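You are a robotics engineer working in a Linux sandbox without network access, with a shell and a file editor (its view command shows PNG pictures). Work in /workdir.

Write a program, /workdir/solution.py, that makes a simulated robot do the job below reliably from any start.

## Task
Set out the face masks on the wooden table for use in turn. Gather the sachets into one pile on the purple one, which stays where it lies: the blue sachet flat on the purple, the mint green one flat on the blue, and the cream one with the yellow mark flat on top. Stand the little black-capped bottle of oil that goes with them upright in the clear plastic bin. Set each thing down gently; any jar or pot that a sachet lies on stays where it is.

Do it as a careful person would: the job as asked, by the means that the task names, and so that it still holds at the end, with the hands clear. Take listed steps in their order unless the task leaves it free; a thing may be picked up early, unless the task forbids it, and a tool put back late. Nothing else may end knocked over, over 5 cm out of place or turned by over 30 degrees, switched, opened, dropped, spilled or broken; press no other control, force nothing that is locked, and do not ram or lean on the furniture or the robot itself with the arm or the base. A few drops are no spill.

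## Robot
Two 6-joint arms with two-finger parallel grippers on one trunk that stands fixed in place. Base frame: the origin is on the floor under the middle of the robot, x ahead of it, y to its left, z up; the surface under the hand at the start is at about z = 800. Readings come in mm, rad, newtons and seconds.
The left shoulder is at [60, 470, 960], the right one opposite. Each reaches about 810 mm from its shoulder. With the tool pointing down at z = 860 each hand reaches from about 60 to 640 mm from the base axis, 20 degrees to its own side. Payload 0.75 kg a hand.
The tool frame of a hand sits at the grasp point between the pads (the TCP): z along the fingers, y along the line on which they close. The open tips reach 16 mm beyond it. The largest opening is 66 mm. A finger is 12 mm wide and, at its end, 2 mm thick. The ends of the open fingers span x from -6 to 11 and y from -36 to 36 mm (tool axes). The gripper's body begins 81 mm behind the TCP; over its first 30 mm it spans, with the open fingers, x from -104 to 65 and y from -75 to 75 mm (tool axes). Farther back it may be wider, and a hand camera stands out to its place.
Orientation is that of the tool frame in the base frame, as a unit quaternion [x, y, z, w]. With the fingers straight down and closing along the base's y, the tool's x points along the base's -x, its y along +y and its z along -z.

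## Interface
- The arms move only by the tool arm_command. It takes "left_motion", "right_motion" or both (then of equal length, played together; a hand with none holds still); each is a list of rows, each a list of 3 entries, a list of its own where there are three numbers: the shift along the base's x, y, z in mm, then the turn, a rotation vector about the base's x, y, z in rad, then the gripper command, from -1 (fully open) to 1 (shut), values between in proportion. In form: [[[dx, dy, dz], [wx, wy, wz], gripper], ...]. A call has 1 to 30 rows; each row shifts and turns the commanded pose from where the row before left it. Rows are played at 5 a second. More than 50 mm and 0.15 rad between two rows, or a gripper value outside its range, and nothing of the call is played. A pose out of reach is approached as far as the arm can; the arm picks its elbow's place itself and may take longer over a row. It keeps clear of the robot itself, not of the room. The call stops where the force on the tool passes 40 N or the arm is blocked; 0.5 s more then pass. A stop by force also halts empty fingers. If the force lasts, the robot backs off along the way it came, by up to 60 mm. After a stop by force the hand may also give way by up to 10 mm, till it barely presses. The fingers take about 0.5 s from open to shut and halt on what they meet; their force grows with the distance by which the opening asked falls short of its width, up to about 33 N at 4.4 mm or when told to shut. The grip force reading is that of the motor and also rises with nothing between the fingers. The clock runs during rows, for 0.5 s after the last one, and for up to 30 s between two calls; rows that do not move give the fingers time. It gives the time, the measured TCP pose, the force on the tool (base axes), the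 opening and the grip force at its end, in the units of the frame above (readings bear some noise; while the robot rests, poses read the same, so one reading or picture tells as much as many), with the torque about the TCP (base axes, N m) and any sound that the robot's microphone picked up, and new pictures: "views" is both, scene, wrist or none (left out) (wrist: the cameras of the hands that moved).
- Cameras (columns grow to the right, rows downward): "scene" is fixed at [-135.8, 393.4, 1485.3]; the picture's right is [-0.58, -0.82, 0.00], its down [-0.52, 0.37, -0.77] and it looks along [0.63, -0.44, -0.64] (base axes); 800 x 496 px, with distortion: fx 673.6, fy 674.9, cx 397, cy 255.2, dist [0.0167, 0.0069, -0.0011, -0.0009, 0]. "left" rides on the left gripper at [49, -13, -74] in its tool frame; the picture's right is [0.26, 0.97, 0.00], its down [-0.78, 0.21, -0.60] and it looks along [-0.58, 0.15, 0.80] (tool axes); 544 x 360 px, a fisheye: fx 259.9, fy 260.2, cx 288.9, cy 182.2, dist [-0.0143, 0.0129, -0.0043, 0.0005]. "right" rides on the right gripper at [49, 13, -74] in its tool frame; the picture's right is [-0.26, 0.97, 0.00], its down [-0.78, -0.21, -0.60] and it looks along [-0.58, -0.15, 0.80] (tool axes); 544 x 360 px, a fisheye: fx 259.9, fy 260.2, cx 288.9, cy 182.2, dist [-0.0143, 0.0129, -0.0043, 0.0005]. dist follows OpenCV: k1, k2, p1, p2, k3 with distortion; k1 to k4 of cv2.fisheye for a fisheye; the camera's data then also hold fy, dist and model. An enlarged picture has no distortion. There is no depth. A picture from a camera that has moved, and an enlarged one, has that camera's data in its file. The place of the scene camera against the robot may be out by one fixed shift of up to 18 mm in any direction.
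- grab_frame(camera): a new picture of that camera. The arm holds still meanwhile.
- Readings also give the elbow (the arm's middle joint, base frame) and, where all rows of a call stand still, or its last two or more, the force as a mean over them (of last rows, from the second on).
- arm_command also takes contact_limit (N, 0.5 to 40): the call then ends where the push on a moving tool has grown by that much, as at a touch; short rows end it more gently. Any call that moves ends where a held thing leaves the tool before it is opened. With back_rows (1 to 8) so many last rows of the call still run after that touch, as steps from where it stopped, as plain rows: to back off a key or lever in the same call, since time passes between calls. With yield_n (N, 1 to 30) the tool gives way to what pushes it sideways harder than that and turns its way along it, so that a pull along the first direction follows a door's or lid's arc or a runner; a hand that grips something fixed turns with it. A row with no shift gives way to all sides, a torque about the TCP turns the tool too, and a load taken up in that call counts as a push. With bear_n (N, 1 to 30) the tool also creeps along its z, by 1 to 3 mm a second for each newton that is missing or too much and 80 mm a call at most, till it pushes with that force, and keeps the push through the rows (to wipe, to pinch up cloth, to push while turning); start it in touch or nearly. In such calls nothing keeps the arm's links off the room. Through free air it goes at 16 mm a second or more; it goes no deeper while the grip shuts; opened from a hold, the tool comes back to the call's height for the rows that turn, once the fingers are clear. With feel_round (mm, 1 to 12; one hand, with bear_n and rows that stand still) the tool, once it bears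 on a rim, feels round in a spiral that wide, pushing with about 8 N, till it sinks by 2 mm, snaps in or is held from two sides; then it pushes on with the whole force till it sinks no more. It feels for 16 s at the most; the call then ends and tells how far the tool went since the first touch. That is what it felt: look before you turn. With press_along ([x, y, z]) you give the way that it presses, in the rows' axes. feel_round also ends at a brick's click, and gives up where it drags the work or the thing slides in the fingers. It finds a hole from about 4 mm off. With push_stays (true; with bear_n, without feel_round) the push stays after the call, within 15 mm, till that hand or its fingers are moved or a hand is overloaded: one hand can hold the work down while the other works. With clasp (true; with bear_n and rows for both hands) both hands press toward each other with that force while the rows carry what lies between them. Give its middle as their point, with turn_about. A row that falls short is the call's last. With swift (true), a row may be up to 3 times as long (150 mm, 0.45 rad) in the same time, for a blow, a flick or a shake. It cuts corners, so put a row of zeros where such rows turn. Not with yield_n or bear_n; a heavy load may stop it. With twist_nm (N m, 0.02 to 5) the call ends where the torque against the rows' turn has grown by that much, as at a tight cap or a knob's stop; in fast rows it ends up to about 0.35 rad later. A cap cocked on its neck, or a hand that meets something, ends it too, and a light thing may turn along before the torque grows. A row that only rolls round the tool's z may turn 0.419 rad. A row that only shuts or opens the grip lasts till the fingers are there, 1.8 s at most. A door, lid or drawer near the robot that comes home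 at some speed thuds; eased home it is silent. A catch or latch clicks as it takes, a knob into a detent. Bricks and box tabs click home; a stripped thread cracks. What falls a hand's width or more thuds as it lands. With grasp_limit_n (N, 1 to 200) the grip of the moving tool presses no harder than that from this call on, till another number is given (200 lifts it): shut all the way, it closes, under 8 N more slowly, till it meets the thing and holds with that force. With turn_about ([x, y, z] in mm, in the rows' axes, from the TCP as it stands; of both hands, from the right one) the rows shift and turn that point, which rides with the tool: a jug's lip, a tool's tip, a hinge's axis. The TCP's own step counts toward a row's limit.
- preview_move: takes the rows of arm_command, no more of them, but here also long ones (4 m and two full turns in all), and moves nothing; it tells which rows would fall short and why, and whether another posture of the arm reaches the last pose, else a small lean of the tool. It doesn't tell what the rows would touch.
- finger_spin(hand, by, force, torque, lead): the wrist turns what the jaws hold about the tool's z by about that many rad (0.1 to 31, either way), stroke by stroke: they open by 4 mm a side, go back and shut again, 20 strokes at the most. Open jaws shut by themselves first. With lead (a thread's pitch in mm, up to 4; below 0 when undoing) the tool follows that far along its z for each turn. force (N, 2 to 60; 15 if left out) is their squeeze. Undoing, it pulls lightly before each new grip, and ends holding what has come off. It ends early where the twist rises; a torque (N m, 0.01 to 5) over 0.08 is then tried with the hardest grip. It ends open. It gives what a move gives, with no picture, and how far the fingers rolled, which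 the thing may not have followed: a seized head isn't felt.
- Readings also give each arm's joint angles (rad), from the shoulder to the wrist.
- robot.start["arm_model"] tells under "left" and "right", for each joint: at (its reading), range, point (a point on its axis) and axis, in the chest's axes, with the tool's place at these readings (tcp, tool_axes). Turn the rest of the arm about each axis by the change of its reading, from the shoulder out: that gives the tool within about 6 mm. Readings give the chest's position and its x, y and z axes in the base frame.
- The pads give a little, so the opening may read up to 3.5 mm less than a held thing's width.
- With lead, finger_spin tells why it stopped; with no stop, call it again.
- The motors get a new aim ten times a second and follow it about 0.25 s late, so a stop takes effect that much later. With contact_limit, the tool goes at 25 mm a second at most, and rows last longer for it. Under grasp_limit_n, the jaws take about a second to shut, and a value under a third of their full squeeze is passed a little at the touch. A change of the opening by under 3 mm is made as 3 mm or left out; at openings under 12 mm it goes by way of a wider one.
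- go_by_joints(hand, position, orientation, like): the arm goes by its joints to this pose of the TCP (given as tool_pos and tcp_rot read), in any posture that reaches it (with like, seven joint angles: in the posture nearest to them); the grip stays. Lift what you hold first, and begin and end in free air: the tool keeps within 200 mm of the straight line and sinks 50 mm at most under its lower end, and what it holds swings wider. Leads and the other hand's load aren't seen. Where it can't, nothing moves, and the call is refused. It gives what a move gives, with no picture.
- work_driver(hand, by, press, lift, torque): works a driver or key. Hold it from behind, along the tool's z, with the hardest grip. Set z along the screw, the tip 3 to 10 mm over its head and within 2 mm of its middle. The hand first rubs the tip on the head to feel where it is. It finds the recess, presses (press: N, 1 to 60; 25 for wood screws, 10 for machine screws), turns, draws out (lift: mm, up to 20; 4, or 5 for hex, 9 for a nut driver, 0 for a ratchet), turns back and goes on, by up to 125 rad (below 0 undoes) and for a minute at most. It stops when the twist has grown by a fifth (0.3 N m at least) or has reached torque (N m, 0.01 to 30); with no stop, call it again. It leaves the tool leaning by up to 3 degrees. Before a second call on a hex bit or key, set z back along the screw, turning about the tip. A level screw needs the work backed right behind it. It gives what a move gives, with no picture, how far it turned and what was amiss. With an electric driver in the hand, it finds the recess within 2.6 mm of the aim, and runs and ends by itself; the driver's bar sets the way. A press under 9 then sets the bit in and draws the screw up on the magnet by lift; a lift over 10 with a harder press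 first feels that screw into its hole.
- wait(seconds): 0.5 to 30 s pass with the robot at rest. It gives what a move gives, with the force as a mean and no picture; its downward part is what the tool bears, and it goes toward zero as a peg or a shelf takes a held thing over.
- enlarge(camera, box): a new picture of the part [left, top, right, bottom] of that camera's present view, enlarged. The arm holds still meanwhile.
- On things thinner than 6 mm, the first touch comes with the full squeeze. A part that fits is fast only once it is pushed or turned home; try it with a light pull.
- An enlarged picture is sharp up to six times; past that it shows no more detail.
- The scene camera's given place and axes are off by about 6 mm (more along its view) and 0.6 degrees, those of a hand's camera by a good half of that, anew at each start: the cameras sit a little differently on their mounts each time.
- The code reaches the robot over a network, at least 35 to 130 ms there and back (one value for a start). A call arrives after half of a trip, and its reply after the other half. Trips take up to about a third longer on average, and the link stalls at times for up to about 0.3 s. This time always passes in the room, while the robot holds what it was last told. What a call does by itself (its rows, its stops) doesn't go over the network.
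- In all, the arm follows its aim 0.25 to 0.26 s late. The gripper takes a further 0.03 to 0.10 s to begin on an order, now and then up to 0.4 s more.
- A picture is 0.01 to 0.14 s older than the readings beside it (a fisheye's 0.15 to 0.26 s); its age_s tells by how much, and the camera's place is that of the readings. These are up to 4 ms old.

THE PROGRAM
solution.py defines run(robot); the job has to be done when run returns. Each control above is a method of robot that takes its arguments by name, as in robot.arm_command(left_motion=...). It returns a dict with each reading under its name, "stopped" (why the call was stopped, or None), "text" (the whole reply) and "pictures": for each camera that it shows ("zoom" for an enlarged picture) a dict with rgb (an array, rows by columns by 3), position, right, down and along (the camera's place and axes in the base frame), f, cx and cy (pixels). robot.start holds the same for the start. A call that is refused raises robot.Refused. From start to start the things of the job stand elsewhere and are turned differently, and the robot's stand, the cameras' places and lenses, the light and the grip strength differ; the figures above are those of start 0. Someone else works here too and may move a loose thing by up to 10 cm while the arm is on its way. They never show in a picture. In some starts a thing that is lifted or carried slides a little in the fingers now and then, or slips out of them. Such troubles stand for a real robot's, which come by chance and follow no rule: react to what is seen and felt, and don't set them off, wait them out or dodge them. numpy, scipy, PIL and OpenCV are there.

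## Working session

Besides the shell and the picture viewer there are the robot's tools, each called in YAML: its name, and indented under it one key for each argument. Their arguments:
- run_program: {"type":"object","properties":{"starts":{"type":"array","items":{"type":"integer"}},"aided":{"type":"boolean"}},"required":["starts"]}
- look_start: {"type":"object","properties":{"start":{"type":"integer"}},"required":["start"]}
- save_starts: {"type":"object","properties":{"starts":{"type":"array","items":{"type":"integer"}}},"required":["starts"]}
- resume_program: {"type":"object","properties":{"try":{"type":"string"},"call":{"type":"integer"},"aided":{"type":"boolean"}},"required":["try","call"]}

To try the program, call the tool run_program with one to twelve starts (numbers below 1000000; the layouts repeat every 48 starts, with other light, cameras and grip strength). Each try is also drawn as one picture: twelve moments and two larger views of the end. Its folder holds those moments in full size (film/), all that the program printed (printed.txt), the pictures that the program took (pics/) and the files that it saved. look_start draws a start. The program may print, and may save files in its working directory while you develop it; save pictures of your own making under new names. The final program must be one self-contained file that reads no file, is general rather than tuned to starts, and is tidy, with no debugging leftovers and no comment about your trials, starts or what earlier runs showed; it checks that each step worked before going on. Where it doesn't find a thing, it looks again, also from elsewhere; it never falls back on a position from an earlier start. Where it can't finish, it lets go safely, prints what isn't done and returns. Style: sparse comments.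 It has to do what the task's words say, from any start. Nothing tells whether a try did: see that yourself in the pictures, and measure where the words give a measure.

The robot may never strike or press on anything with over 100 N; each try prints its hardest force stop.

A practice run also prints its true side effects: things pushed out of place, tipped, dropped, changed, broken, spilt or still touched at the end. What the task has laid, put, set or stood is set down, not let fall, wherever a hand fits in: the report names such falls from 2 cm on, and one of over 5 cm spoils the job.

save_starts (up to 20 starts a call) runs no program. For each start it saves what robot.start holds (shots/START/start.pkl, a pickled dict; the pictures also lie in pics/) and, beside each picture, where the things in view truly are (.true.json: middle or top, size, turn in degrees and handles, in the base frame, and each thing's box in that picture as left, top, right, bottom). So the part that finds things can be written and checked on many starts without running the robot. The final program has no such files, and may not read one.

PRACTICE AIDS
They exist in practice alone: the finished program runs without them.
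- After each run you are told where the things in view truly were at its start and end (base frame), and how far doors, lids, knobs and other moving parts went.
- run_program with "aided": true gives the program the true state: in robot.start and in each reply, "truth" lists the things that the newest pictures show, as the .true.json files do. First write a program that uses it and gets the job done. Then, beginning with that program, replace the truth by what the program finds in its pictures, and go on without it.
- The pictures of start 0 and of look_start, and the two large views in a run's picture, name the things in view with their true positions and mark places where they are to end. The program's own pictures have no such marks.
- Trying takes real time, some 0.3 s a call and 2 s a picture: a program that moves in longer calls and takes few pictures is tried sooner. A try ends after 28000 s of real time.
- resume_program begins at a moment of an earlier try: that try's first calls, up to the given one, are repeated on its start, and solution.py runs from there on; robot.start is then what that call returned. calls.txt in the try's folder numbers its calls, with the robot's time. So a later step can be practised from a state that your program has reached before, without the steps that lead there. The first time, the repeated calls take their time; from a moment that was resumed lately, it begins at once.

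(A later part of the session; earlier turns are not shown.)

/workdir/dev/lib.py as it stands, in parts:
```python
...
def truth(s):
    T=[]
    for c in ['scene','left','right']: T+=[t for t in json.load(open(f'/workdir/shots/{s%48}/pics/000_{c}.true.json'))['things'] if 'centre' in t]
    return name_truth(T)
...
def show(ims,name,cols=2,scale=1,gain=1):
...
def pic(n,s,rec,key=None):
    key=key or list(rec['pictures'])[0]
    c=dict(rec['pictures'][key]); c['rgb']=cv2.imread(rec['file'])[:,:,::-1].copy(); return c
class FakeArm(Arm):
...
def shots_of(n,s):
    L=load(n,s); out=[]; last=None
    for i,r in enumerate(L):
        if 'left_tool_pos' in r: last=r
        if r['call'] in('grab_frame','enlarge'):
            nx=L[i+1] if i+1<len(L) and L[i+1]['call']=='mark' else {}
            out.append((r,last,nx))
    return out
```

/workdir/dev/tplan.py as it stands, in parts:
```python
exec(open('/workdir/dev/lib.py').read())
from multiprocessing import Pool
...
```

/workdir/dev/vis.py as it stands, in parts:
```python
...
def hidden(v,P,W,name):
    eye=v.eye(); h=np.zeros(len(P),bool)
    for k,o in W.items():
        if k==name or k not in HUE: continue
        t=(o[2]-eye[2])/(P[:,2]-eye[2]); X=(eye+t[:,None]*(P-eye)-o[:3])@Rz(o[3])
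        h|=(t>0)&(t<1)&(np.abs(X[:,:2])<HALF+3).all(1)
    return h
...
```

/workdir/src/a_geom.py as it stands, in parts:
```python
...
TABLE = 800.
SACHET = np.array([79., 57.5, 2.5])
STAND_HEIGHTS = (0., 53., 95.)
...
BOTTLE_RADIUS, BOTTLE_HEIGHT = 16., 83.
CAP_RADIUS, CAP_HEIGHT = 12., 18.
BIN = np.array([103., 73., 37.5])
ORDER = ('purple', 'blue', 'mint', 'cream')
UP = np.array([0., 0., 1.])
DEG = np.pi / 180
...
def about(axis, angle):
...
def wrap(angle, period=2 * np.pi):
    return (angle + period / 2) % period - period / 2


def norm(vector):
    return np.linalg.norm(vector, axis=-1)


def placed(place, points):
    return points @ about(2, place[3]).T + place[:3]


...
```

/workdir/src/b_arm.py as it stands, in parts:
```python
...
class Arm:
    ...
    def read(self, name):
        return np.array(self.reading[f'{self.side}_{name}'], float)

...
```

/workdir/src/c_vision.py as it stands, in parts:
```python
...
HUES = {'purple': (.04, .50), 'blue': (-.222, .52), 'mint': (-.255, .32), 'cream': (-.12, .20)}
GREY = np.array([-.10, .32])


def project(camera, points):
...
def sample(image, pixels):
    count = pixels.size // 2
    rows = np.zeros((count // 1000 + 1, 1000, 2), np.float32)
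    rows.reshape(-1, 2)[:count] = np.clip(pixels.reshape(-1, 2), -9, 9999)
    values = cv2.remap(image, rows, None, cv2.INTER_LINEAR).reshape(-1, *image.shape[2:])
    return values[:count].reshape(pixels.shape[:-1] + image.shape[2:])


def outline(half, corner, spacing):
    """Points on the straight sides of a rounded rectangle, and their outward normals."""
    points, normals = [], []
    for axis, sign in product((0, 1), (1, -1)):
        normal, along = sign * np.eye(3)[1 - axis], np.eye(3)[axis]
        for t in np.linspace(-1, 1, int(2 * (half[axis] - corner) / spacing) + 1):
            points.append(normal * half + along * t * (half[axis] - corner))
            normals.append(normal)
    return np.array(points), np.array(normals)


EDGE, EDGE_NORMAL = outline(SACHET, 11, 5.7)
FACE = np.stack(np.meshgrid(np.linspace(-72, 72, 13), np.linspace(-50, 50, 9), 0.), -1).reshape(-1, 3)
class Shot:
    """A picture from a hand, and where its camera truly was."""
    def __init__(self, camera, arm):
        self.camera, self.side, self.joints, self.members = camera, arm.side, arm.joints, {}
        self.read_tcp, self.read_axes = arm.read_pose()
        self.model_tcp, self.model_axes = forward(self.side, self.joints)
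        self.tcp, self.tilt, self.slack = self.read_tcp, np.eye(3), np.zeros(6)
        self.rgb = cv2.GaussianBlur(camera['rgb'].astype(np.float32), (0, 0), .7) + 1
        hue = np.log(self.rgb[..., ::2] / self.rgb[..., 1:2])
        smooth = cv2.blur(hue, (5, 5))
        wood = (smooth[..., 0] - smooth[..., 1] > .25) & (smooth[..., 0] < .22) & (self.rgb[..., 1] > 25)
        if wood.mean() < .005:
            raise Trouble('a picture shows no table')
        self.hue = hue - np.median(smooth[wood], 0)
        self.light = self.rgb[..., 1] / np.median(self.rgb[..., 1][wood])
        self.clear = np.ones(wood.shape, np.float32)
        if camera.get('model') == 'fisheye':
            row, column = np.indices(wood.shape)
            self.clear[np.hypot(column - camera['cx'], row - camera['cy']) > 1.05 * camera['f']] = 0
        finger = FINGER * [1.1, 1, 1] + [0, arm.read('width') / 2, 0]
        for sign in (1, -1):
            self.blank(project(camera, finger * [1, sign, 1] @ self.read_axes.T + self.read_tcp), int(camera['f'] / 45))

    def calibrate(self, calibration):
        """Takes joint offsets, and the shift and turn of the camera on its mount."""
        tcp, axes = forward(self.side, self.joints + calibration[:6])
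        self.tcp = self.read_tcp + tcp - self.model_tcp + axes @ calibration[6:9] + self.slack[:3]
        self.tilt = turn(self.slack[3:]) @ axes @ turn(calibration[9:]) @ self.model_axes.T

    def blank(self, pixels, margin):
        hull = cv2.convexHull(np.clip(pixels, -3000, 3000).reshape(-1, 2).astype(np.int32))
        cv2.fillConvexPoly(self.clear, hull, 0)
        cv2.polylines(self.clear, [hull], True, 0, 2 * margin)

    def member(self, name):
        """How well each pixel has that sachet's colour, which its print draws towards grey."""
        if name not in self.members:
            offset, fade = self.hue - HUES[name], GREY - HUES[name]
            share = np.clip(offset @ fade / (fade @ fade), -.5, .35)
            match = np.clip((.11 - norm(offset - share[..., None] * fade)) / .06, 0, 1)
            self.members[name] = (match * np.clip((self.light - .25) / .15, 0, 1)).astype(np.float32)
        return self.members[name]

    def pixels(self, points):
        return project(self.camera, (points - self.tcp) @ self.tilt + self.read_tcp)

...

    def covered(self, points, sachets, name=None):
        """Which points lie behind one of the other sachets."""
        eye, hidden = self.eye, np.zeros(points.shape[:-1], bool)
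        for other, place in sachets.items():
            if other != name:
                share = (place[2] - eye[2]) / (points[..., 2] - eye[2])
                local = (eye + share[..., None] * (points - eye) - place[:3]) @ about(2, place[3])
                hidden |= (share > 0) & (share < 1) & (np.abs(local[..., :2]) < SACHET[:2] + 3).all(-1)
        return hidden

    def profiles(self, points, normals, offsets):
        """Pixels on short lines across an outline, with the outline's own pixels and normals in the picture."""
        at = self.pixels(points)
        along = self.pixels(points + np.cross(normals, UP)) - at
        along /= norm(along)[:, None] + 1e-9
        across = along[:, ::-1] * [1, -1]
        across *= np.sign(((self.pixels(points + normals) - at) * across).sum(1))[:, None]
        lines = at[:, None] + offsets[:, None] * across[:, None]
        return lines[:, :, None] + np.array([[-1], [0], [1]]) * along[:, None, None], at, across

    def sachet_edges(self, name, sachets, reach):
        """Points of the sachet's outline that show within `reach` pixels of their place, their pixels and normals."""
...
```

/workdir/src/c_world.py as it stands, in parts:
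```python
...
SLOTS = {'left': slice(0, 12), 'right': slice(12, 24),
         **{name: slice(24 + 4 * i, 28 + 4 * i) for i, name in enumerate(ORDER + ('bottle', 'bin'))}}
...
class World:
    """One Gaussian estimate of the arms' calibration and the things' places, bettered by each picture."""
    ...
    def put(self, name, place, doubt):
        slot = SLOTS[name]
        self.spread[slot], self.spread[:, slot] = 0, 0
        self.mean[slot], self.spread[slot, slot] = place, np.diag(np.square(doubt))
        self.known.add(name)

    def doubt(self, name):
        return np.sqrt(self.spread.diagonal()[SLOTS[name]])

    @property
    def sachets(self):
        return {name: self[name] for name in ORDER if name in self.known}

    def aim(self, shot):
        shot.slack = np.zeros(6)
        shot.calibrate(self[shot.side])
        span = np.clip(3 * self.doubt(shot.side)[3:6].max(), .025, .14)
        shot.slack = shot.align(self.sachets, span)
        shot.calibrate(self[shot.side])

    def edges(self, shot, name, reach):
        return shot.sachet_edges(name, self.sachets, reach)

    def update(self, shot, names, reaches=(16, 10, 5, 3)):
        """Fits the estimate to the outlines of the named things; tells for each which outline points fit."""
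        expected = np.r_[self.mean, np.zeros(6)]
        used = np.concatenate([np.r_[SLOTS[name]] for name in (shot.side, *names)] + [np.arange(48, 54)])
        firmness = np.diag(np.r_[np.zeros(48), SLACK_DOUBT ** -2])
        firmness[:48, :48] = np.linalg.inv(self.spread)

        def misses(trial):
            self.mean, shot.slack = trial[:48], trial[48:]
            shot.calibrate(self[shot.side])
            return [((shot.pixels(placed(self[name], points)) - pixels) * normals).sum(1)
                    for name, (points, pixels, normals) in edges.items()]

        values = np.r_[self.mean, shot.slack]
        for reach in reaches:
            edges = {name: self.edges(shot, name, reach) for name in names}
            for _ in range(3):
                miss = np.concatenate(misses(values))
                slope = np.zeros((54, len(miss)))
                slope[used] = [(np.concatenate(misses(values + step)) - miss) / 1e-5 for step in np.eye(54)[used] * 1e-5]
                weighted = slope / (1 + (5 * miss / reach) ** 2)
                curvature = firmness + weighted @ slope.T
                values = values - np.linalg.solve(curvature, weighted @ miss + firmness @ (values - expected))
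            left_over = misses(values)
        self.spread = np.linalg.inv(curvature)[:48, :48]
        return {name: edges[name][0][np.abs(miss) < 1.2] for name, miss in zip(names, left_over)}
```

View /workdir/view/a.png

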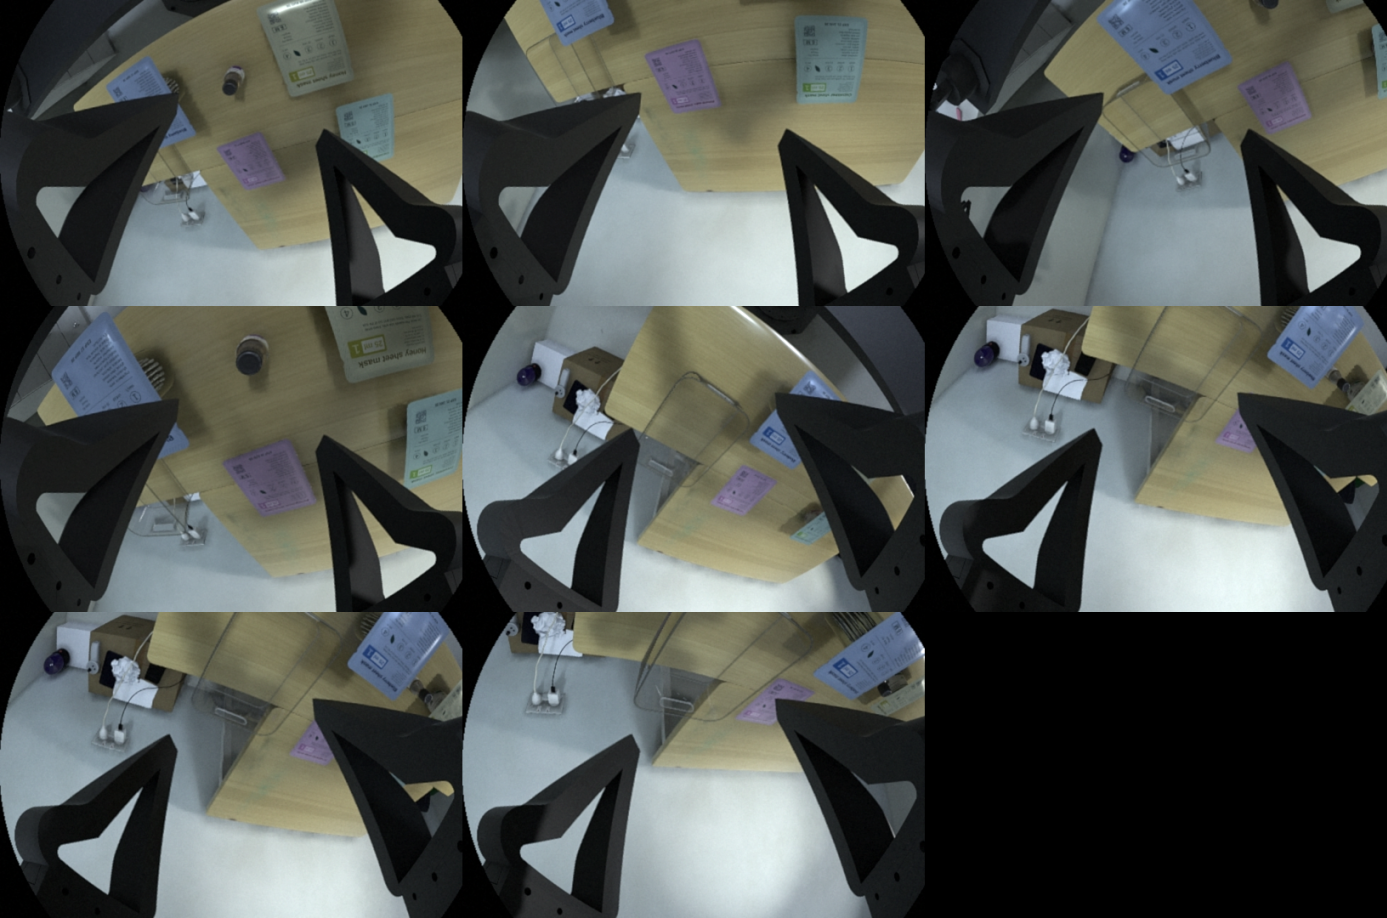

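View /workdir/view/b.png

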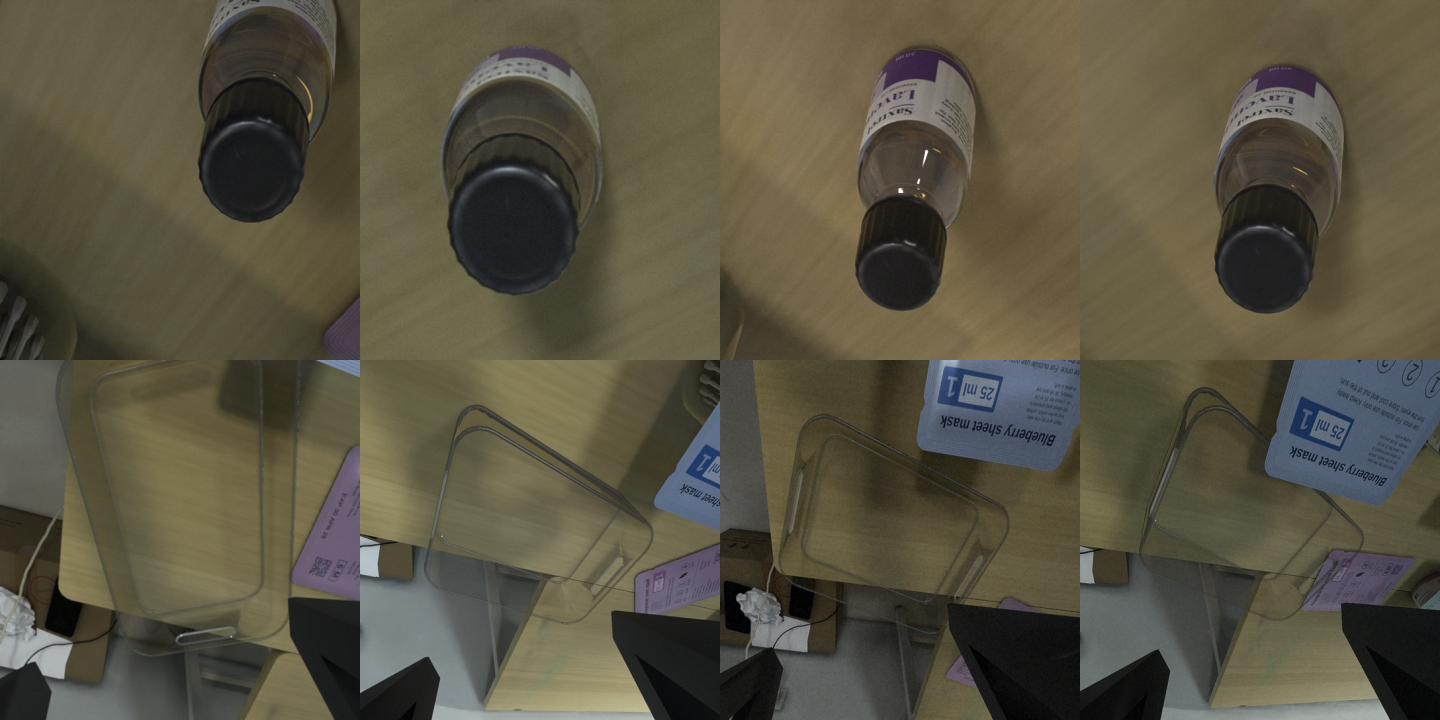

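```bash
cd /workdir; cat > src/c_x_search.py <<'E'


# ---------------------------------------------------------------- searching the table

CELL = 2.5
PLAN = np.stack(np.meshgrid(np.arange(120, 900, CELL), np.arange(-560, 680, CELL), 0., indexing='ij'), -1)[:, :, 0]


def rim_distance(points, half, radius):
    """How far points lie outside a rounded rectangle."""
    corner = np.abs(points[..., :2]) - half[:2] + radius
    return norm(np.maximum(corner, 0)) + np.minimum(corner.max(-1), 0) - radius


def from_above(shot, evidence, height, sachets):
    """What a picture holds for each cell of a level plane; nothing where that is hidden."""
    points = PLAN + height * UP
    return sample(evidence * shot.clear, shot.pixels(points)) * ~shot.covered(points, sachets)


def best_match(layers, yaws):
    """The score, x, y and yaw at which (map, template as a function of local points) pairs match best."""
    best, reach = (-np.inf,), np.arange(-52, 53) * CELL
    window = np.stack(np.meshgrid(reach, reach, 0., indexing='ij'), -1)[:, :, 0]
    for yaw in yaws:
        scores = sum(cv2.filter2D(values, -1, template(window @ about(2, yaw)).astype(np.float32),
                                  borderType=cv2.BORDER_CONSTANT) for values, template in layers)
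        cell = np.unravel_index(np.argmax(scores), scores.shape)
        best = max(best, (scores[cell], *PLAN[cell][:2], yaw))
    return best


def filled(half, radius, gap, width):
    """A template that asks for a shape with nothing like it in a band around."""
    def template(points):
        distance = rim_distance(points, half, radius)
        inside, band = distance < -1, (distance > gap) & (distance < gap + width)
        return inside / inside.sum() - band / band.sum()
    return template


def drawn(half, radius):
    def template(points):
        line = np.maximum(1 - np.abs(rim_distance(points, half, radius)) / 3, 0)
        return line / line.sum()
    return template


def search_sachet(shot, name, heights, others):
    found = []
    for height in heights:
        values = from_above(shot, shot.member(name) - .3, height, others)
        score, x, y, yaw = best_match([(values, filled(SACHET, 8, 3, 14))], np.arange(0, 180, 12) * DEG)
        found.append((score, np.array([x, y, height, yaw])))
    return max(found, key=lambda item: item[0])


def search_bottle(shots, sachets, height=TABLE + BOTTLE_HEIGHT):
    values = sum(from_above(shot, shot.black() - .3, height - 2, sachets) for shot in shots)
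    score, x, y, _ = best_match([(values, filled(np.full(2, CAP_RADIUS), CAP_RADIUS, 6, 12))], [0])
    return score, np.array([x, y, height, 0])


def search_bin(shots, sachets):
    layers = [(sum(from_above(shot, shot.lines(), TABLE + height, sachets) for shot in shots), drawn(half, 16))
              for height, half in ((2 * BIN[2] - 1, BIN - 2), (3, BIN - 11))]
    rough = best_match(layers, np.arange(0, 180, 3) * DEG)[3]
    score, x, y, yaw = best_match(layers, rough + np.arange(-2, 3) * DEG)
    return score, np.array([x, y, TABLE + BIN[2], yaw])
E
python - <<'E'
s=open('/workdir/src/c_vision.py').read()
s=s.replace('''    def pixels(self, points):''','''    def black(self):
        return np.clip((.7 - self.light) / .2, 0, 1) * np.clip((self.hue[..., 1] - .08) / .14, 0, 1)

    def lines(self):
        """Thin dark lines, which is all that shows of clear plastic."""
        light = np.log(self.light)
        return np.clip((cv2.GaussianBlur(light, (0, 0), 2.5) - light) / .05, -1, 1)

    def pixels(self, points):''')
open('/workdir/src/c_vision.py','w').write(s)
E
cat > /tmp/a.py <<'E'
exec(open('/workdir/dev/lib.py').read())
from multiprocessing import Pool
def err(p,t): return '(%d,%d,%d,%d)'%(*(p[:3]-t[:3]).round(),round(wrap(p[3]-t[3],np.pi)/DEG))
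def one(s):
    T=truth(s); w=World(); shots=[]; out='start %d\n'%s; t0=time.time()
    for r,last,m in shots_of(13,s):
        if m['name']!='s': continue
        sh=Shot(pic(13,s,r),FakeArm(m['side'],last)); shots.append(sh)
        if w.known: w.aim(sh)
        else: sh.calibrate(w[sh.side])
        o=''
        for n in ORDER:
            if n in w.known: continue
            sc,p=search_sachet(sh,n,[TABLE+2.5+h for h in (STAND_HEIGHTS[:1] if n=='purple' else STAND_HEIGHTS)],w.sachets)
            o+=' %s %.2f %s'%(n,sc,err(p,T[n]))
            if sc>.55: w.put(n,p,[40,40,.5 if n=='purple' else 25,.5])
        fit=w.update(sh,list(w.sachets))
        out+='  %s fit %s |%s\n'%(sh.side[0],[len(v) for v in fit.values()],o)
    for sh in shots: sh.calibrate(w[sh.side])
    out+='  => '+' '.join(n[:2]+err(w[n],T[n]) for n in w.sachets)
    sc,p=search_bottle(shots,w.sachets); out+=' bottle %.2f %s'%(sc,err(p-[0,0,43,0],T['bottle']))
    sc,p=search_bin(shots,w.sachets); out+=' bin %.2f %s'%(sc,err(p,T['bin']))
    if s==42:
        show([sum(from_above(sh,sh.lines(),874,w.sachets) for sh in shots)*50+100,sum(from_above(sh,sh.lines(),803,w.sachets) for sh in shots)*50+100,sum(from_above(sh,sh.black()-.3,881,w.sachets) for sh in shots)*50+100],'a',3)
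    return out+' %.0fs'%(time.time()-t0)
with Pool(2) as p:
    for o in p.imap(one,[7,10,15,28,36,42,17,44]): print(o)
E
export OMP_NUM_THREADS=1 OPENBLAS_NUM_THREADS=1; python /tmp/a.py
```

```text
start 7
  l fit [82, 49] | purple 0.29 (1,52,0,18) blue 0.53 (-39,-75,-95,-84) mint 0.81 (6,28,-53,0) cream 0.68 (-4,30,0,0)
  l fit [54, 41, 0] | purple 0.67 (11,25,0,6) blue 0.16 (256,362,-95,-84)
  l fit [78, 25, 50, 0] | blue 0.90 (11,-10,0,0)
  r fit [73, 19, 21, 28] |
  r fit [41, 0, 50, 18] |
  => pu(9,-7,0,0) bl(6,-5,0,-1) mi(11,-6,1,0) cr(9,-5,1,0) bottle 2.34 (8,-2,0,0) bin 1.61 (8,-8,0,0) 5s
start 10
  l fit [82, 45, 82] | purple 0.87 (-28,-6,0,2) blue 0.28 (70,-84,-95,-84) mint 0.65 (5,4,-53,0) cream 0.92 (-15,-9,0,0)
  l fit [82, 56, 82, 21] | blue 0.80 (15,1,0,0)
  l fit [82, 81, 38, 19] |
  r fit [64, 46, 32, 0] |
  r fit [0, 65, 0, 39] |
  => pu(7,-3,0,-1) bl(4,-2,0,0) mi(7,-2,0,0) cr(6,0,0,0) bottle 3.23 (2,1,0,0) bin 2.87 (4,-2,0,0) 5s
start 15
  l fit [60, 64, 72] | purple 0.81 (-6,-8,0,-9) blue 0.34 (-62,-115,-95,84) mint 0.74 (0,-10,0,0) cream 0.89 (0,0,0,0)
  l fit [81, 63, 0] | blue 0.44 (-5,-125,-95,84)
  l fit [82, 57, 82, 15] | blue 0.84 (0,2,0,0)
  r fit [82, 59, 37, 8] |
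  r fit [69, 3, 13, 49] |
  => pu(3,3,0,0) bl(1,3,0,0) mi(3,4,0,0) cr(3,4,-1,0) bottle 2.01 (0,5,0,0) bin 1.09 (76,418,0,29) 5s
start 28
  l fit [45, 73, 54] | purple 0.63 (-43,-34,0,-8) blue 0.16 (358,538,-95,48) mint 0.79 (-28,-24,0,0) cream 0.73 (-38,-16,0,0)
  l fit [31, 76, 15] | blue 0.18 (260,318,-95,84)
  l fit [82, 41, 81, 38] | blue 0.59 (-55,-116,-95,84)
  r fit [63, 0, 56, 43] |
  r fit [82, 0, 32, 38] |
  => pu(8,-1,0,0) bl(-40,-121,-95,90) mi(9,1,-1,0) cr(8,2,0,0) bottle 1.62 (5,1,0,0) bin 1.05 (174,212,0,87) 5s
start 36
  l fit [59, 48, 70, 56] | purple 0.78 (-2,-8,0,-6) blue 0.68 (-40,-82,-95,84) mint 0.83 (-5,-6,0,0) cream 0.63 (42,-6,-53,72)
  l fit [79, 2, 51, 0] |
  l fit [81, 0, 15, 0] |
  r fit [48, 0, 6, 0] |
  r fit [0, 0, 0, 4] |
  => pu(5,6,0,0) bl(-39,-87,-116,-89) mi(3,6,2,1) cr(63,21,-126,-89) bottle 1.32 (202,-516,0,0) bin 2.18 (8,2,0,0) 4s
start 42
  l fit [82, 49, 65] | purple 0.96 (7,17,0,-3) blue 0.42 (-25,-28,-95,84) mint 0.69 (25,22,0,0) cream 0.85 (18,25,0,0)
  l fit [82, 48, 82, 0] | blue 0.67 (22,-88,-95,84)
  l fit [81, 0, 19, 6] |
  r fit [82, 0, 25, 0] |
  r fit [26, 0, 0, 11] |
  => pu(1,-14,0,-1) bl(29,-90,-90,89) mi(4,-10,0,-1) cr(2,-7,2,-1) bottle 2.21 (0,-10,0,0) bin 1.99 (-4,-16,0,-1) 5s
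start 17
  l fit [39, 82, 68] | purple 0.74 (-1,-45,0,4) blue 0.16 (365,466,-95,48) mint 0.89 (0,-24,0,0) cream 0.86 (-5,-17,0,0)
  l fit [58, 74, 4] | blue 0.25 (-12,-147,-95,84)
  l fit [68, 49, 82, 28] | blue 0.70 (-60,-97,-95,84)
  r fit [82, 0, 53, 25] |
  r fit [71, 0, 25, 44] |
  => pu(2,9,0,1) bl(-46,-98,-100,-89) mi(-1,9,2,1) cr(-1,7,1,1) bottle 2.28 (0,8,0,0) bin 1.34 (70,306,0,-9) 5s
start 44
  l fit [82, 82] | purple 0.88 (-16,5,0,2) blue 0.16 (258,368,-95,48) mint 0.35 (0,6,-53,-84) cream 0.93 (-5,-2,0,0)
  l fit [82, 53, 82, 31] | blue 0.81 (20,4,0,0) mint 0.87 (12,8,0,0)
  l fit [82, 72, 82, 37] |
  r fit [78, 75, 42, 0] |
  r fit [32, 44, 0, 58] |
  => pu(7,0,0,0) bl(5,0,0,0) mi(7,1,0,0) cr(6,1,0,0) bottle 3.66 (5,1,0,0) bin 2.38 (7,0,0,1) 5s
```

```bash
cd /workdir; python - <<'E'
s=open('/workdir/src/c_vision.py').read()
s=s.replace('''        light = np.log(self.light)
        return np.clip((cv2.GaussianBlur(light, (0, 0), 2.5) - light) / .05, -1, 1)
''','''        depth = cv2.morphologyEx(np.log(self.light), cv2.MORPH_BLACKHAT, cv2.getStructuringElement(cv2.MORPH_ELLIPSE, (7, 7)))
        depth = np.minimum(depth / .08, 1) * (self.light > .25)
        return depth - cv2.GaussianBlur(depth, (0, 0), 5)
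''')
s=s.replace('''    def covered(self, points, sachets, name=None):''','''    def covered(self, points, sachets, name=None, margin=3):''').replace("SACHET[:2] + 3).all(-1)","SACHET[:2] + margin).all(-1)")
open('/workdir/src/c_vision.py','w').write(s)
E
cat > /tmp/a.py <<'E'
exec(open('/workdir/dev/lib.py').read())
from multiprocessing import Pool
import copy
def err(p,t): return '(%d,%d,%d,%d)'%(*(p[:3]-t[:3]).round(),round(wrap(p[3]-t[3],np.pi)/DEG))
def sides(points):
    return sum(int((np.abs(points[:,a]-s*SACHET[a])<.1).sum()>=4) for a in (0,1) for s in (1,-1))
def one(s):
    T=truth(s); w=World(); shots=[]; out='start %d\n'%s; t0=time.time()
    for r,last,m in shots_of(13,s):
        if m['name'] not in('s','bin'): continue
        sh=Shot(pic(13,s,r),FakeArm(m['side'],last)); shots.append(sh)
        if w.known: w.aim(sh)
        else: sh.calibrate(w[sh.side])
        o=''
        for n in ORDER[::-1]:
            if n in w.known: continue
            C=[search_sachet(sh,n,[TABLE+2.5+h],w.sachets) for h in (STAND_HEIGHTS[:1] if n=='purple' else STAND_HEIGHTS)]
            for sc,p in sorted(C,key=lambda c:-c[0]):
                if sc<.4: break
                w2=copy.deepcopy(w); sl=sh.slack.copy(); w2.put(n,p,[40,40,.5 if n=='purple' else 25,.5]); f=w2.update(sh,list(w2.sachets))[n]
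                ok=len(f)>=40 and sides(f)>=(3 if n=='purple' else 4)
                o+=' %s %.2f %d/%d%s'%(n[:2],sc,len(f),sides(f),err(w2[n],T[n]) if ok else 'x')
                if ok: w.put(n,w2[n],[40,40,.5 if n=='purple' else 25,.5])
                sh.slack=sl; sh.calibrate(w[sh.side])
                if ok: break
        fit=w.update(sh,list(w.sachets))
        if o: out+='  %s fit %s |%s\n'%(sh.side[0],[len(v) for v in fit.values()],o)
    for sh in shots: sh.calibrate(w[sh.side])
    out+='  => '+' '.join(n[:2]+err(w[n],T[n]) for n in w.sachets)
    sc,p=search_bottle(shots[:5],w.sachets); out+=' bottle %.2f %s'%(sc,err(p-[0,0,43,0],T['bottle']))
    sc,p=search_bin(shots[:5],w.sachets); out+=' bin %.2f %s'%(sc,err(p,T['bin']))
    for i in (3,4,5,6):
        sc,p=search_bin(shots[i:i+1],w.sachets); out+=' [%.2f %d]'%(sc,norm(p[:2]-T['bin'][:2]))
    if s==15:
        show([sum(from_above(sh,sh.lines(),874,w.sachets) for sh in shots[:5])*90+100,sum(from_above(sh,sh.lines(),803,w.sachets) for sh in shots[:5])*90+100,sum(from_above(sh,sh.black()-.3,881,w.sachets) for sh in shots[:5])*50+100],'a',3)
    return out+' %.0fs'%(time.time()-t0)
with Pool(2) as p:
    for o in p.imap(one,[7,10,15,28,36,42,17,44]): print(o)
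E
sed -i 's/~shot.covered(points, sachets)$/~shot.covered(points, sachets, margin=6)/' src/c_x_search.py
export OMP_NUM_THREADS=1 OPENBLAS_NUM_THREADS=1; python /tmp/a.py
```

```text
start 7
  l fit [82] | cr 0.68 50/3x cr 0.63 50/3x cr 0.54 49/3x mi 0.81 82/4(4,16,-16,3) bl 0.53 9/1x bl 0.43 7/1x
  l fit [55, 41] | cr 0.55 16/1x cr 0.55 19/1x cr 0.52 23/1x pu 0.67 55/4(12,-8,0,1)
  l fit [77, 50] | cr 0.42 20/2x cr 0.41 28/3x cr 0.40 17/1x bl 0.89 25/3x bl 0.66 11/2x bl 0.63 12/2x
  r fit [73, 21] | cr 0.70 29/2x cr 0.58 30/2x cr 0.57 30/3x
  r fit [41, 50] | cr 0.56 38/2x cr 0.53 39/2x cr 0.50 42/3x
  r fit [64, 2] | cr 0.62 33/2x cr 0.58 40/3x cr 0.53 42/3x
  r fit [81, 27] | cr 0.55 40/2x cr 0.52 16/1x cr 0.50 41/2x
  => pu(10,-6,0,0) mi(11,-4,0,0) bottle 2.34 (8,-2,0,0) bin 1.06 (10,-8,0,0) [0.27 191] [0.20 313] [0.20 159] [0.36 52] 16s
start 10
  l fit [82, 82] | cr 0.92 82/4(1,0,-7,1) mi 0.64 45/3x mi 0.53 45/3x mi 0.46 31/2x pu 0.84 82/4(13,9,0,1)
  l fit [82, 82, 21] | mi 0.91 82/4(10,13,2,1) bl 0.79 56/3x bl 0.71 56/3x bl 0.68 58/3x
  l fit [82, 81, 39, 19] | bl 0.97 81/4(15,7,2,1)
  => pu(9,0,0,0) bl(6,-2,2,0) mi(8,1,1,0) cr(8,0,0,0) bottle 3.25 (5,1,0,0) bin 1.49 (6,-2,0,-1) [0.30 11] [0.55 6] [0.42 6] [0.38 9] 11s
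start 15
  l fit [60, 64, 72] | cr 0.89 72/4(0,2,-5,-3) mi 0.74 64/4(4,-7,-4,-3) pu 0.81 60/3(-5,-12,0,-2)
  l fit [81, 63, 0] | bl 0.44 36/2x
  l fit [82, 57, 82, 15] | bl 0.84 57/4(-4,-1,2,-1)
  => pu(3,3,0,0) bl(1,4,1,0) mi(3,4,0,0) cr(2,4,-1,0) bottle 2.01 (0,5,0,0) bin 0.83 (106,296,0,30) [0.21 191] [0.23 199] [0.20 181] [0.31 3] 12s
start 28
  l fit [73] | cr 0.73 53/3x cr 0.69 58/3x cr 0.66 53/3x mi 0.79 73/4(2,0,-3,-4) pu 0.63 45/2x
  l fit [76] | cr 0.55 24/1x cr 0.51 24/1x cr 0.50 24/1x
  l fit [82, 82] | cr 0.50 45/3x cr 0.43 38/2x bl 0.58 41/2x bl 0.49 37/2x pu 0.95 82/4(21,13,0,0)
  r fit [63, 56] | cr 0.65 26/1x cr 0.60 48/3x cr 0.49 24/2x bl 0.60 46/3x bl 0.48 36/2x
  r fit [82, 31] | cr 0.54 47/3x cr 0.47 38/3x
  r fit [14, 10] | cr 0.51 30/3x cr 0.51 32/3x cr 0.48 24/2x
  r fit [43, 31] | cr 0.50 42/2x cr 0.49 16/1x cr 0.48 44/2x
  => pu(8,0,0,0) mi(8,3,-1,0) bottle 1.58 (5,1,0,0) bin 0.61 (7,2,0,1) [0.24 7] [0.19 275] [0.26 10] [0.32 4] 17s
start 36
  l fit [58, 70] | cr 0.63 56/3x cr 0.54 45/3x cr 0.44 45/3x mi 0.83 70/4(3,2,-5,0) bl 0.68 48/3x bl 0.58 48/3x bl 0.49 39/3x pu 0.75 58/4(6,7,0,0)
  l fit [79, 51] | cr 0.55 24/1x cr 0.52 16/1x cr 0.47 18/1x
  l fit [81, 15] | cr 0.46 24/1x cr 0.41 22/2x bl 0.65 47/3x bl 0.58 45/3x bl 0.57 45/3x
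  r fit [48, 5] | cr 0.53 47/3x cr 0.50 46/3x cr 0.46 42/3x bl 0.63 44/2x bl 0.55 44/2x bl 0.49 36/2x
  r fit [0, 0] | cr 0.59 16/2x cr 0.55 18/4x cr 0.50 46/3x bl 0.69 48/3x bl 0.61 48/3x bl 0.49 37/3x
  r fit [41, 0] | cr 0.47 32/2x cr 0.46 28/2x cr 0.44 20/1x bl 0.64 44/2x bl 0.58 45/3x bl 0.54 44/2x
  r fit [79, 77] | cr 0.56 23/1x cr 0.53 22/1x cr 0.46 35/2x bl 0.74 40/3x bl 0.53 32/2x bl 0.53 30/2x
  => pu(5,5,0,0) mi(3,5,1,0) bottle 1.60 (2,4,0,0) bin 1.78 (5,2,0,-1) [0.52 3] [0.37 5] [0.33 5] [0.37 5] 18s
start 42
  l fit [82] | cr 0.85 65/3x cr 0.72 65/3x cr 0.60 58/3x mi 0.69 48/3x mi 0.66 52/3x mi 0.60 48/3x bl 0.42 39/2x pu 0.96 82/4(-8,-18,0,-2)
  l fit [82, 82] | cr 0.58 23/1x cr 0.54 24/1x cr 0.44 22/1x mi 0.89 82/4(0,-16,1,-2) bl 0.67 47/3x bl 0.53 47/3x bl 0.42 35/3x
  l fit [81, 61, 20] | cr 0.47 0/0x cr 0.46 6/1x cr 0.46 49/3x bl 0.81 61/4(-8,-11,3,-1)
  r fit [82, 41, 23] | cr 0.59 17/2x cr 0.53 24/1x cr 0.46 27/1x
  r fit [27, 48, 0] | cr 0.56 47/3x cr 0.52 47/3x cr 0.48 39/3x
  r fit [28, 43, 0] | cr 0.56 47/3x cr 0.53 44/3x cr 0.50 45/3x
  r fit [63, 47, 0] | cr 0.58 36/2x cr 0.57 37/2x cr 0.53 24/1x
  => pu(2,-12,0,-1) bl(-1,-9,1,-1) mi(4,-10,1,-1) bottle 2.16 (0,-8,0,0) bin 1.86 (-2,-14,0,-1) [0.42 13] [0.42 13] [0.35 13] [0.54 11] 16s
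start 17
  l fit [82, 68] | cr 0.86 68/4(-6,1,0,-2) mi 0.89 82/4(-6,-6,1,-2) pu 0.72 39/3x
  l fit [58, 74, 4] | pu 0.70 58/3(-5,-2,0,0)
  l fit [68, 82, 28] | bl 0.70 49/3x bl 0.64 49/3x bl 0.58 41/3x
  r fit [82, 53, 25] | bl 0.68 52/3x bl 0.61 48/3x bl 0.60 48/3x
  => pu(4,12,0,1) mi(0,13,2,1) cr(1,9,1,1) bottle 2.28 (2,10,0,0) bin 0.94 (72,308,0,-9) [0.27 21] [0.24 20] [0.22 18] [0.29 12] 14s
start 44
  l fit [82, 82] | cr 0.93 82/4(10,4,-4,1) pu 0.88 82/4(18,6,0,2)
  l fit [82, 82, 31] | mi 0.87 82/4(12,9,0,1) bl 0.81 54/3x bl 0.66 54/3x bl 0.63 44/3x
  l fit [82, 72, 82, 37] | bl 0.92 72/4(14,5,1,1)
  => pu(8,2,0,0) bl(6,1,0,0) mi(8,3,0,0) cr(7,2,0,0) bottle 3.72 (5,4,0,0) bin 1.57 (10,0,0,1) [0.29 7] [0.36 5] [0.30 4] [0.35 9] 12s
```

View /workdir/view/a.png

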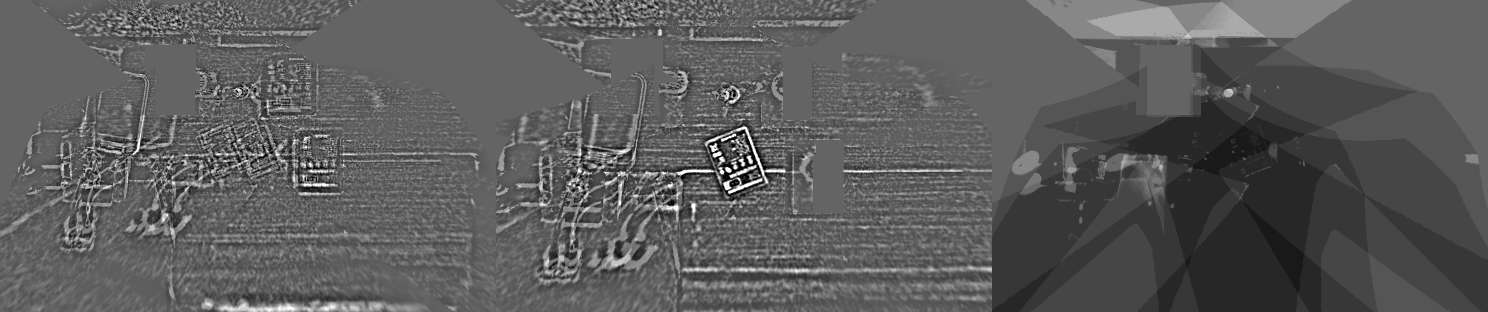

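```bash
cd /workdir; cat > /tmp/a.py <<'E'
exec(open('/workdir/dev/lib.py').read())
ims=[]
for s,k in ((7,5),(36,6),(42,0)):
    r,last,m=shots_of(13,s)[k]; c=pic(13,s,r); sh=Shot(c,FakeArm(m['side'],last))
    ims+=[c['rgb']*(.6+.4*sh.clear[...,None])*1.3,np.dstack([sh.member('cream'),sh.member('mint'),np.maximum(sh.member('blue'),sh.member('purple'))])*255]
show(ims,'a',2,scale=.8)
E
python /tmp/a.py
```

```text
(no output)
```

View /workdir/view/a.png

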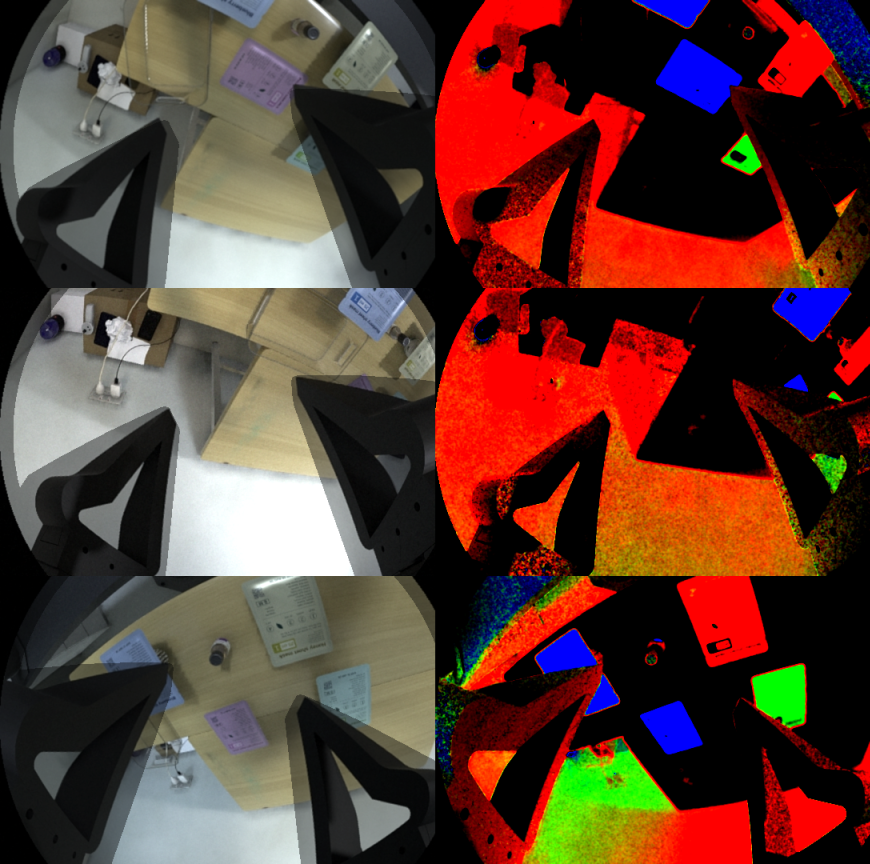

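```bash
cd /workdir; python - <<'E'
s=open('/workdir/src/c_vision.py').read()
s=s.replace('''    def black(self):''','''    def printed(self, name):
        """Where the colour is that sachet's and bears print, as the floor doesn't."""
        member, light = self.member(name), np.log(self.light)
        inner = cv2.erode(cv2.blur(member, (5, 5)) * self.clear, np.ones((7, 7)))
        detail = np.abs(cv2.GaussianBlur(light, (0, 0), 1) - cv2.GaussianBlur(light, (0, 0), 3))
        density = cv2.GaussianBlur(detail * inner, (0, 0), 8) / (cv2.GaussianBlur(inner, (0, 0), 8) + .02)
        self.density = density
        return member * np.clip(density / .006 - 1, 0, 1)

    def black(self):''')
s=s.replace('''    def lines(self):''','''    def lines(self, sachets):''')
s=s.replace('''        return depth - cv2.GaussianBlur(depth, (0, 0), 5)
''','''        depth -= cv2.GaussianBlur(depth, (0, 0), 5)
        for place in sachets.values():
            blank(depth, self.pixels(placed(place, EDGE + 4 * EDGE_NORMAL)), 4)
        return depth
''')
a=s.index('    def blank('); b=s.index('    def member(')
s=s[:a]+s[b:]
s=s.replace('''def outline(''','''def blank(image, pixels, margin):
    hull = cv2.convexHull(np.clip(pixels, -3000, 3000).reshape(-1, 2).astype(np.int32))
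    cv2.fillConvexPoly(image, hull, 0)
    cv2.polylines(image, [hull], True, 0, 2 * margin)


def outline(''')
s=s.replace("self.blank(project(camera, finger * [1, sign, 1] @ self.read_axes.T + self.read_tcp), int(camera['f'] / 45))","blank(self.clear, project(camera, finger * [1, sign, 1] @ self.read_axes.T + self.read_tcp), 5)")
s=s.replace("name=None, margin=3)","name=None)").replace("SACHET[:2] + margin).all(-1)","SACHET[:2] + 3).all(-1)")
open('/workdir/src/c_vision.py','w').write(s)
s=open('/workdir/src/c_x_search.py').read()
s=s.replace("shot.covered(points, sachets, margin=6)","shot.covered(points, sachets)").replace("shot.lines()","shot.lines(sachets)").replace("shot.member(name) - .3","shot.printed(name) - .3")
open('/workdir/src/c_x_search.py','w').write(s)
E
cat > /tmp/a.py <<'E'
exec(open('/workdir/dev/lib.py').read())
from multiprocessing import Pool
def err(p,t): return '(%d,%d,%d,%d)'%(*(p[:3]-t[:3]).round(),round(wrap(p[3]-t[3],np.pi)/DEG))
def one(s):
    T=truth(s); w=World(); shots=[]; out='%2d'%s; t0=time.time(); D={}; fl=[]
    for n in ORDER: w.put(n,T[n],[.5,.5,.5,.005])
    for r,last,m in shots_of(13,s):
        if m['name'] not in('s','bin'): continue
        sh=Shot(pic(13,s,r),FakeArm(m['side'],last)); shots.append(sh); w.aim(sh); fit=w.update(sh,ORDER)
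        for n in ORDER:
            sh.printed(n)
            if len(fit[n])>35:
                uv=sh.pixels(placed(T[n],FACE)); ok=sample(sh.clear,uv)>.9; D.setdefault(n,[]).append(np.percentile(sample(sh.density,uv)[ok],20))
        m_=(sh.member('cream')>.9)&(sh.clear>0); m_[:180]=0
        if m_.sum()>2000: fl.append(np.percentile(sh.density[m_],80))
    for sh in shots: sh.calibrate(w[sh.side])
    out+=' '+' '.join('%s %.0f'%(n[:2],1000*min(v)) for n,v in D.items())+' floor %.0f'%(1000*max(fl))
    sc,p=search_bottle(shots[:5],w.sachets); out+=' bottle %.2f %s'%(sc,err(p-[0,0,43,0],T['bottle']))
    sc,p=search_bin(shots[:5],w.sachets); out+=' bin %.2f %s'%(sc,err(p,T['bin']))
    for i in (3,4,5,6):
        sc,p=search_bin(shots[i:i+1],w.sachets); out+=' [%.2f %d]'%(sc,norm(p[:2]-T['bin'][:2]))
    return out+' %.0fs'%(time.time()-t0)
with Pool(2) as p:
    for o in p.imap(one,[7,10,15,28,36,42,17,44]): print(o)
E
export OMP_NUM_THREADS=1 OPENBLAS_NUM_THREADS=1; python /tmp/a.py
```

```text
 7 mi 15 cr 20 pu 14 floor 19 bottle 2.28 (1,2,0,0) bin 1.20 (3,-4,0,0) [0.25 282] [0.20 206] [0.18 5] [0.32 1] 6s
10 pu 14 mi 11 cr 16 bl 14 floor 7 bottle 3.26 (-2,1,0,0) bin 1.41 (2,0,0,0) [0.28 4] [0.57 1] [0.44 2] [0.40 2] 6s
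15 pu 15 mi 16 cr 18 bl 18 floor 11 bottle 2.02 (0,2,0,0) bin 0.56 (0,1,0,-2) [0.20 193] [0.22 200] [0.21 209] [0.34 1] 6s
28 pu 14 mi 16 cr 18 floor 13 bottle 1.59 (0,-2,0,0) bin 0.59 (0,2,0,0) [0.24 1] [0.19 268] [0.29 2] [0.29 3] 6s
36 pu 12 bl 16 mi 17 cr 18 floor 9 bottle 1.57 (0,1,0,0) bin 1.76 (0,0,0,-1) [0.55 0] [0.36 0] [0.33 0] [0.33 0] 6s
42 pu 14 bl 17 mi 15 cr 18 floor 8 bottle 2.16 (0,0,0,0) bin 1.97 (-2,-1,0,0) [0.48 2] [0.46 4] [0.36 4] [0.48 2] 6s
17 pu 14 mi 16 cr 19 bl 18 floor 10 bottle 2.12 (0,0,0,0) bin 0.62 (5,-2,0,-3) [0.24 13] [0.24 183] [0.23 5] [0.26 2] 6s
44 pu 16 cr 18 bl 19 mi 15 floor 9 bottle 3.61 (0,1,0,0) bin 1.43 (2,-2,0,0) [0.24 2] [0.32 0] [0.23 3] [0.26 2] 6s
```

```bash
cd /workdir; python - <<'E'
s=open('/workdir/src/c_vision.py').read()
s=s.replace("        self.density = density\n","")
s=s.replace('''        self.camera, self.side, self.joints, self.members = camera, arm.side, arm.joints, {}
''','''        self.camera, self.side, self.joints, self.members = camera, arm.side, arm.joints, {}
        if camera['f'] > FINEST:
            scale = FINEST / camera['f']
            self.camera = camera = dict(camera, f=FINEST, fy=FINEST, cx=(camera['cx'] + .5) * scale - .5,
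                                        cy=(camera['cy'] + .5) * scale - .5,
                                        rgb=cv2.resize(camera['rgb'], None, fx=scale, fy=scale, interpolation=cv2.INTER_AREA))
''')
s=s.replace("GREY = np.array([-.10, .32])\n","GREY = np.array([-.10, .32])\nFINEST = 400.\n")
s=s.replace('''        depth = cv2.morphologyEx(np.log(self.light), cv2.MORPH_BLACKHAT, cv2.getStructuringElement(cv2.MORPH_ELLIPSE, (7, 7)))
''','''        size = 2 * int(self.camera['f'] / 80) + 1
        depth = cv2.morphologyEx(np.log(self.light), cv2.MORPH_BLACKHAT, cv2.getStructuringElement(cv2.MORPH_ELLIPSE, (size, size)))
''').replace("depth -= cv2.GaussianBlur(depth, (0, 0), 5)","depth -= cv2.GaussianBlur(depth, (0, 0), .7 * size)")
s=s.replace('''    def profiles(self''','''    def shows(self, points, sachets, name=None):
        return (sample(self.clear, self.pixels(points)) > .99) & ~self.covered(points, sachets, name)

    def profiles(self''')
open('/workdir/src/c_vision.py','w').write(s)
s=open('/workdir/src/c_world.py').read()
s=s.replace('''        self.known.add(name)
''','''        self.known.add(name)

    def put_beside(self, name, place):
        """Notes a thing so that it shares in later corrections to the purple sachet's place."""
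        self.put(name, place, [1, 1, 1, .01])
        own, other = np.r_[SLOTS[name]][:2], np.r_[SLOTS['purple']][:2]
        self.spread[own] += self.spread[other]
        self.spread[:, own] += self.spread[:, other]
''')
s=s.replace('''    def edges(self, shot, name, reach):
        return shot.sachet_edges(name, self.sachets, reach)

''','').replace("self.edges(shot, name, reach)","shot.sachet_edges(name, self.sachets, reach)")
s=s.replace('''    def doubt(self, name):''','''    def copy(self):
        twin = World()
        twin.mean, twin.spread, twin.known = self.mean.copy(), self.spread.copy(), set(self.known)
        return twin

    def doubt(self, name):''')
s=s.replace('''        expected = np.r_[self.mean, np.zeros(6)]
''','''        if not names:
            return {}
        expected = np.r_[self.mean, np.zeros(6)]
''')
open('/workdir/src/c_world.py','w').write(s)
E
cat > /tmp/a.py <<'E'
exec(open('/workdir/dev/lib.py').read())
from multiprocessing import Pool
def one(s):
    T=truth(s); w=World(); out='%2d'%s
    for n in ORDER: w.put(n,T[n],[.5,.5,.5,.005])
    for r,last,m in shots_of(13,s):
        sh=Shot(pic(13,s,r),FakeArm(m['side'],last))
        if r['call']=='grab_frame': w.aim(sh); fit=w.update(sh,ORDER); sl=sh.slack
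        else: sh.slack=sl; sh.calibrate(w[sh.side])
        if m['name'][:3]=='bin':
            sc,p=search_bin([sh],w.sachets); out+=' %s[%.2f %d]'%(m['name'],sc,norm(p[:2]-T['bin'][:2]))
        if m['name'][:3]=='bot':
            sc,p=search_bottle([sh],w.sachets); out+=' %s[%.2f %d]'%(m['name'],sc,norm(p[:2]-T['bottle'][:2]))
    return out
with Pool(2) as p:
    for o in p.imap(one,[7,10,15,28,36,42,17,44]): print(o)
E
export OMP_NUM_THREADS=1 OPENBLAS_NUM_THREADS=1; python /tmp/a.py
```

```text
 7 bottle[0.90 1] bottlez[0.85 1] bin[0.19 5] binz[0.26 5] bin[0.32 1]
10 bottle[0.93 2] bottlez[0.88 1] bin[0.46 1] binz[0.47 1] bin[0.40 2]
15 bottle[0.91 0] bottlez[0.89 0] bin[0.20 209] binz[0.32 1] bin[0.33 1]
28 bottle[0.88 1] bottlez[0.93 1] bin[0.28 2] binz[0.34 2] bin[0.29 3]
36 bottle[0.90 1] bottlez[0.83 1] bin[0.32 0] binz[0.38 2] bin[0.33 0]
42 bottle[0.93 0] bottlez[0.83 0] bin[0.35 4] binz[0.41 12] bin[0.48 2]
17 bottle[0.87 0] bottlez[0.88 0] bin[0.25 5] binz[0.29 2] bin[0.26 2]
44 bottle[0.89 2] bottlez[0.91 1] bin[0.23 3] binz[0.25 2] bin[0.26 2]
```

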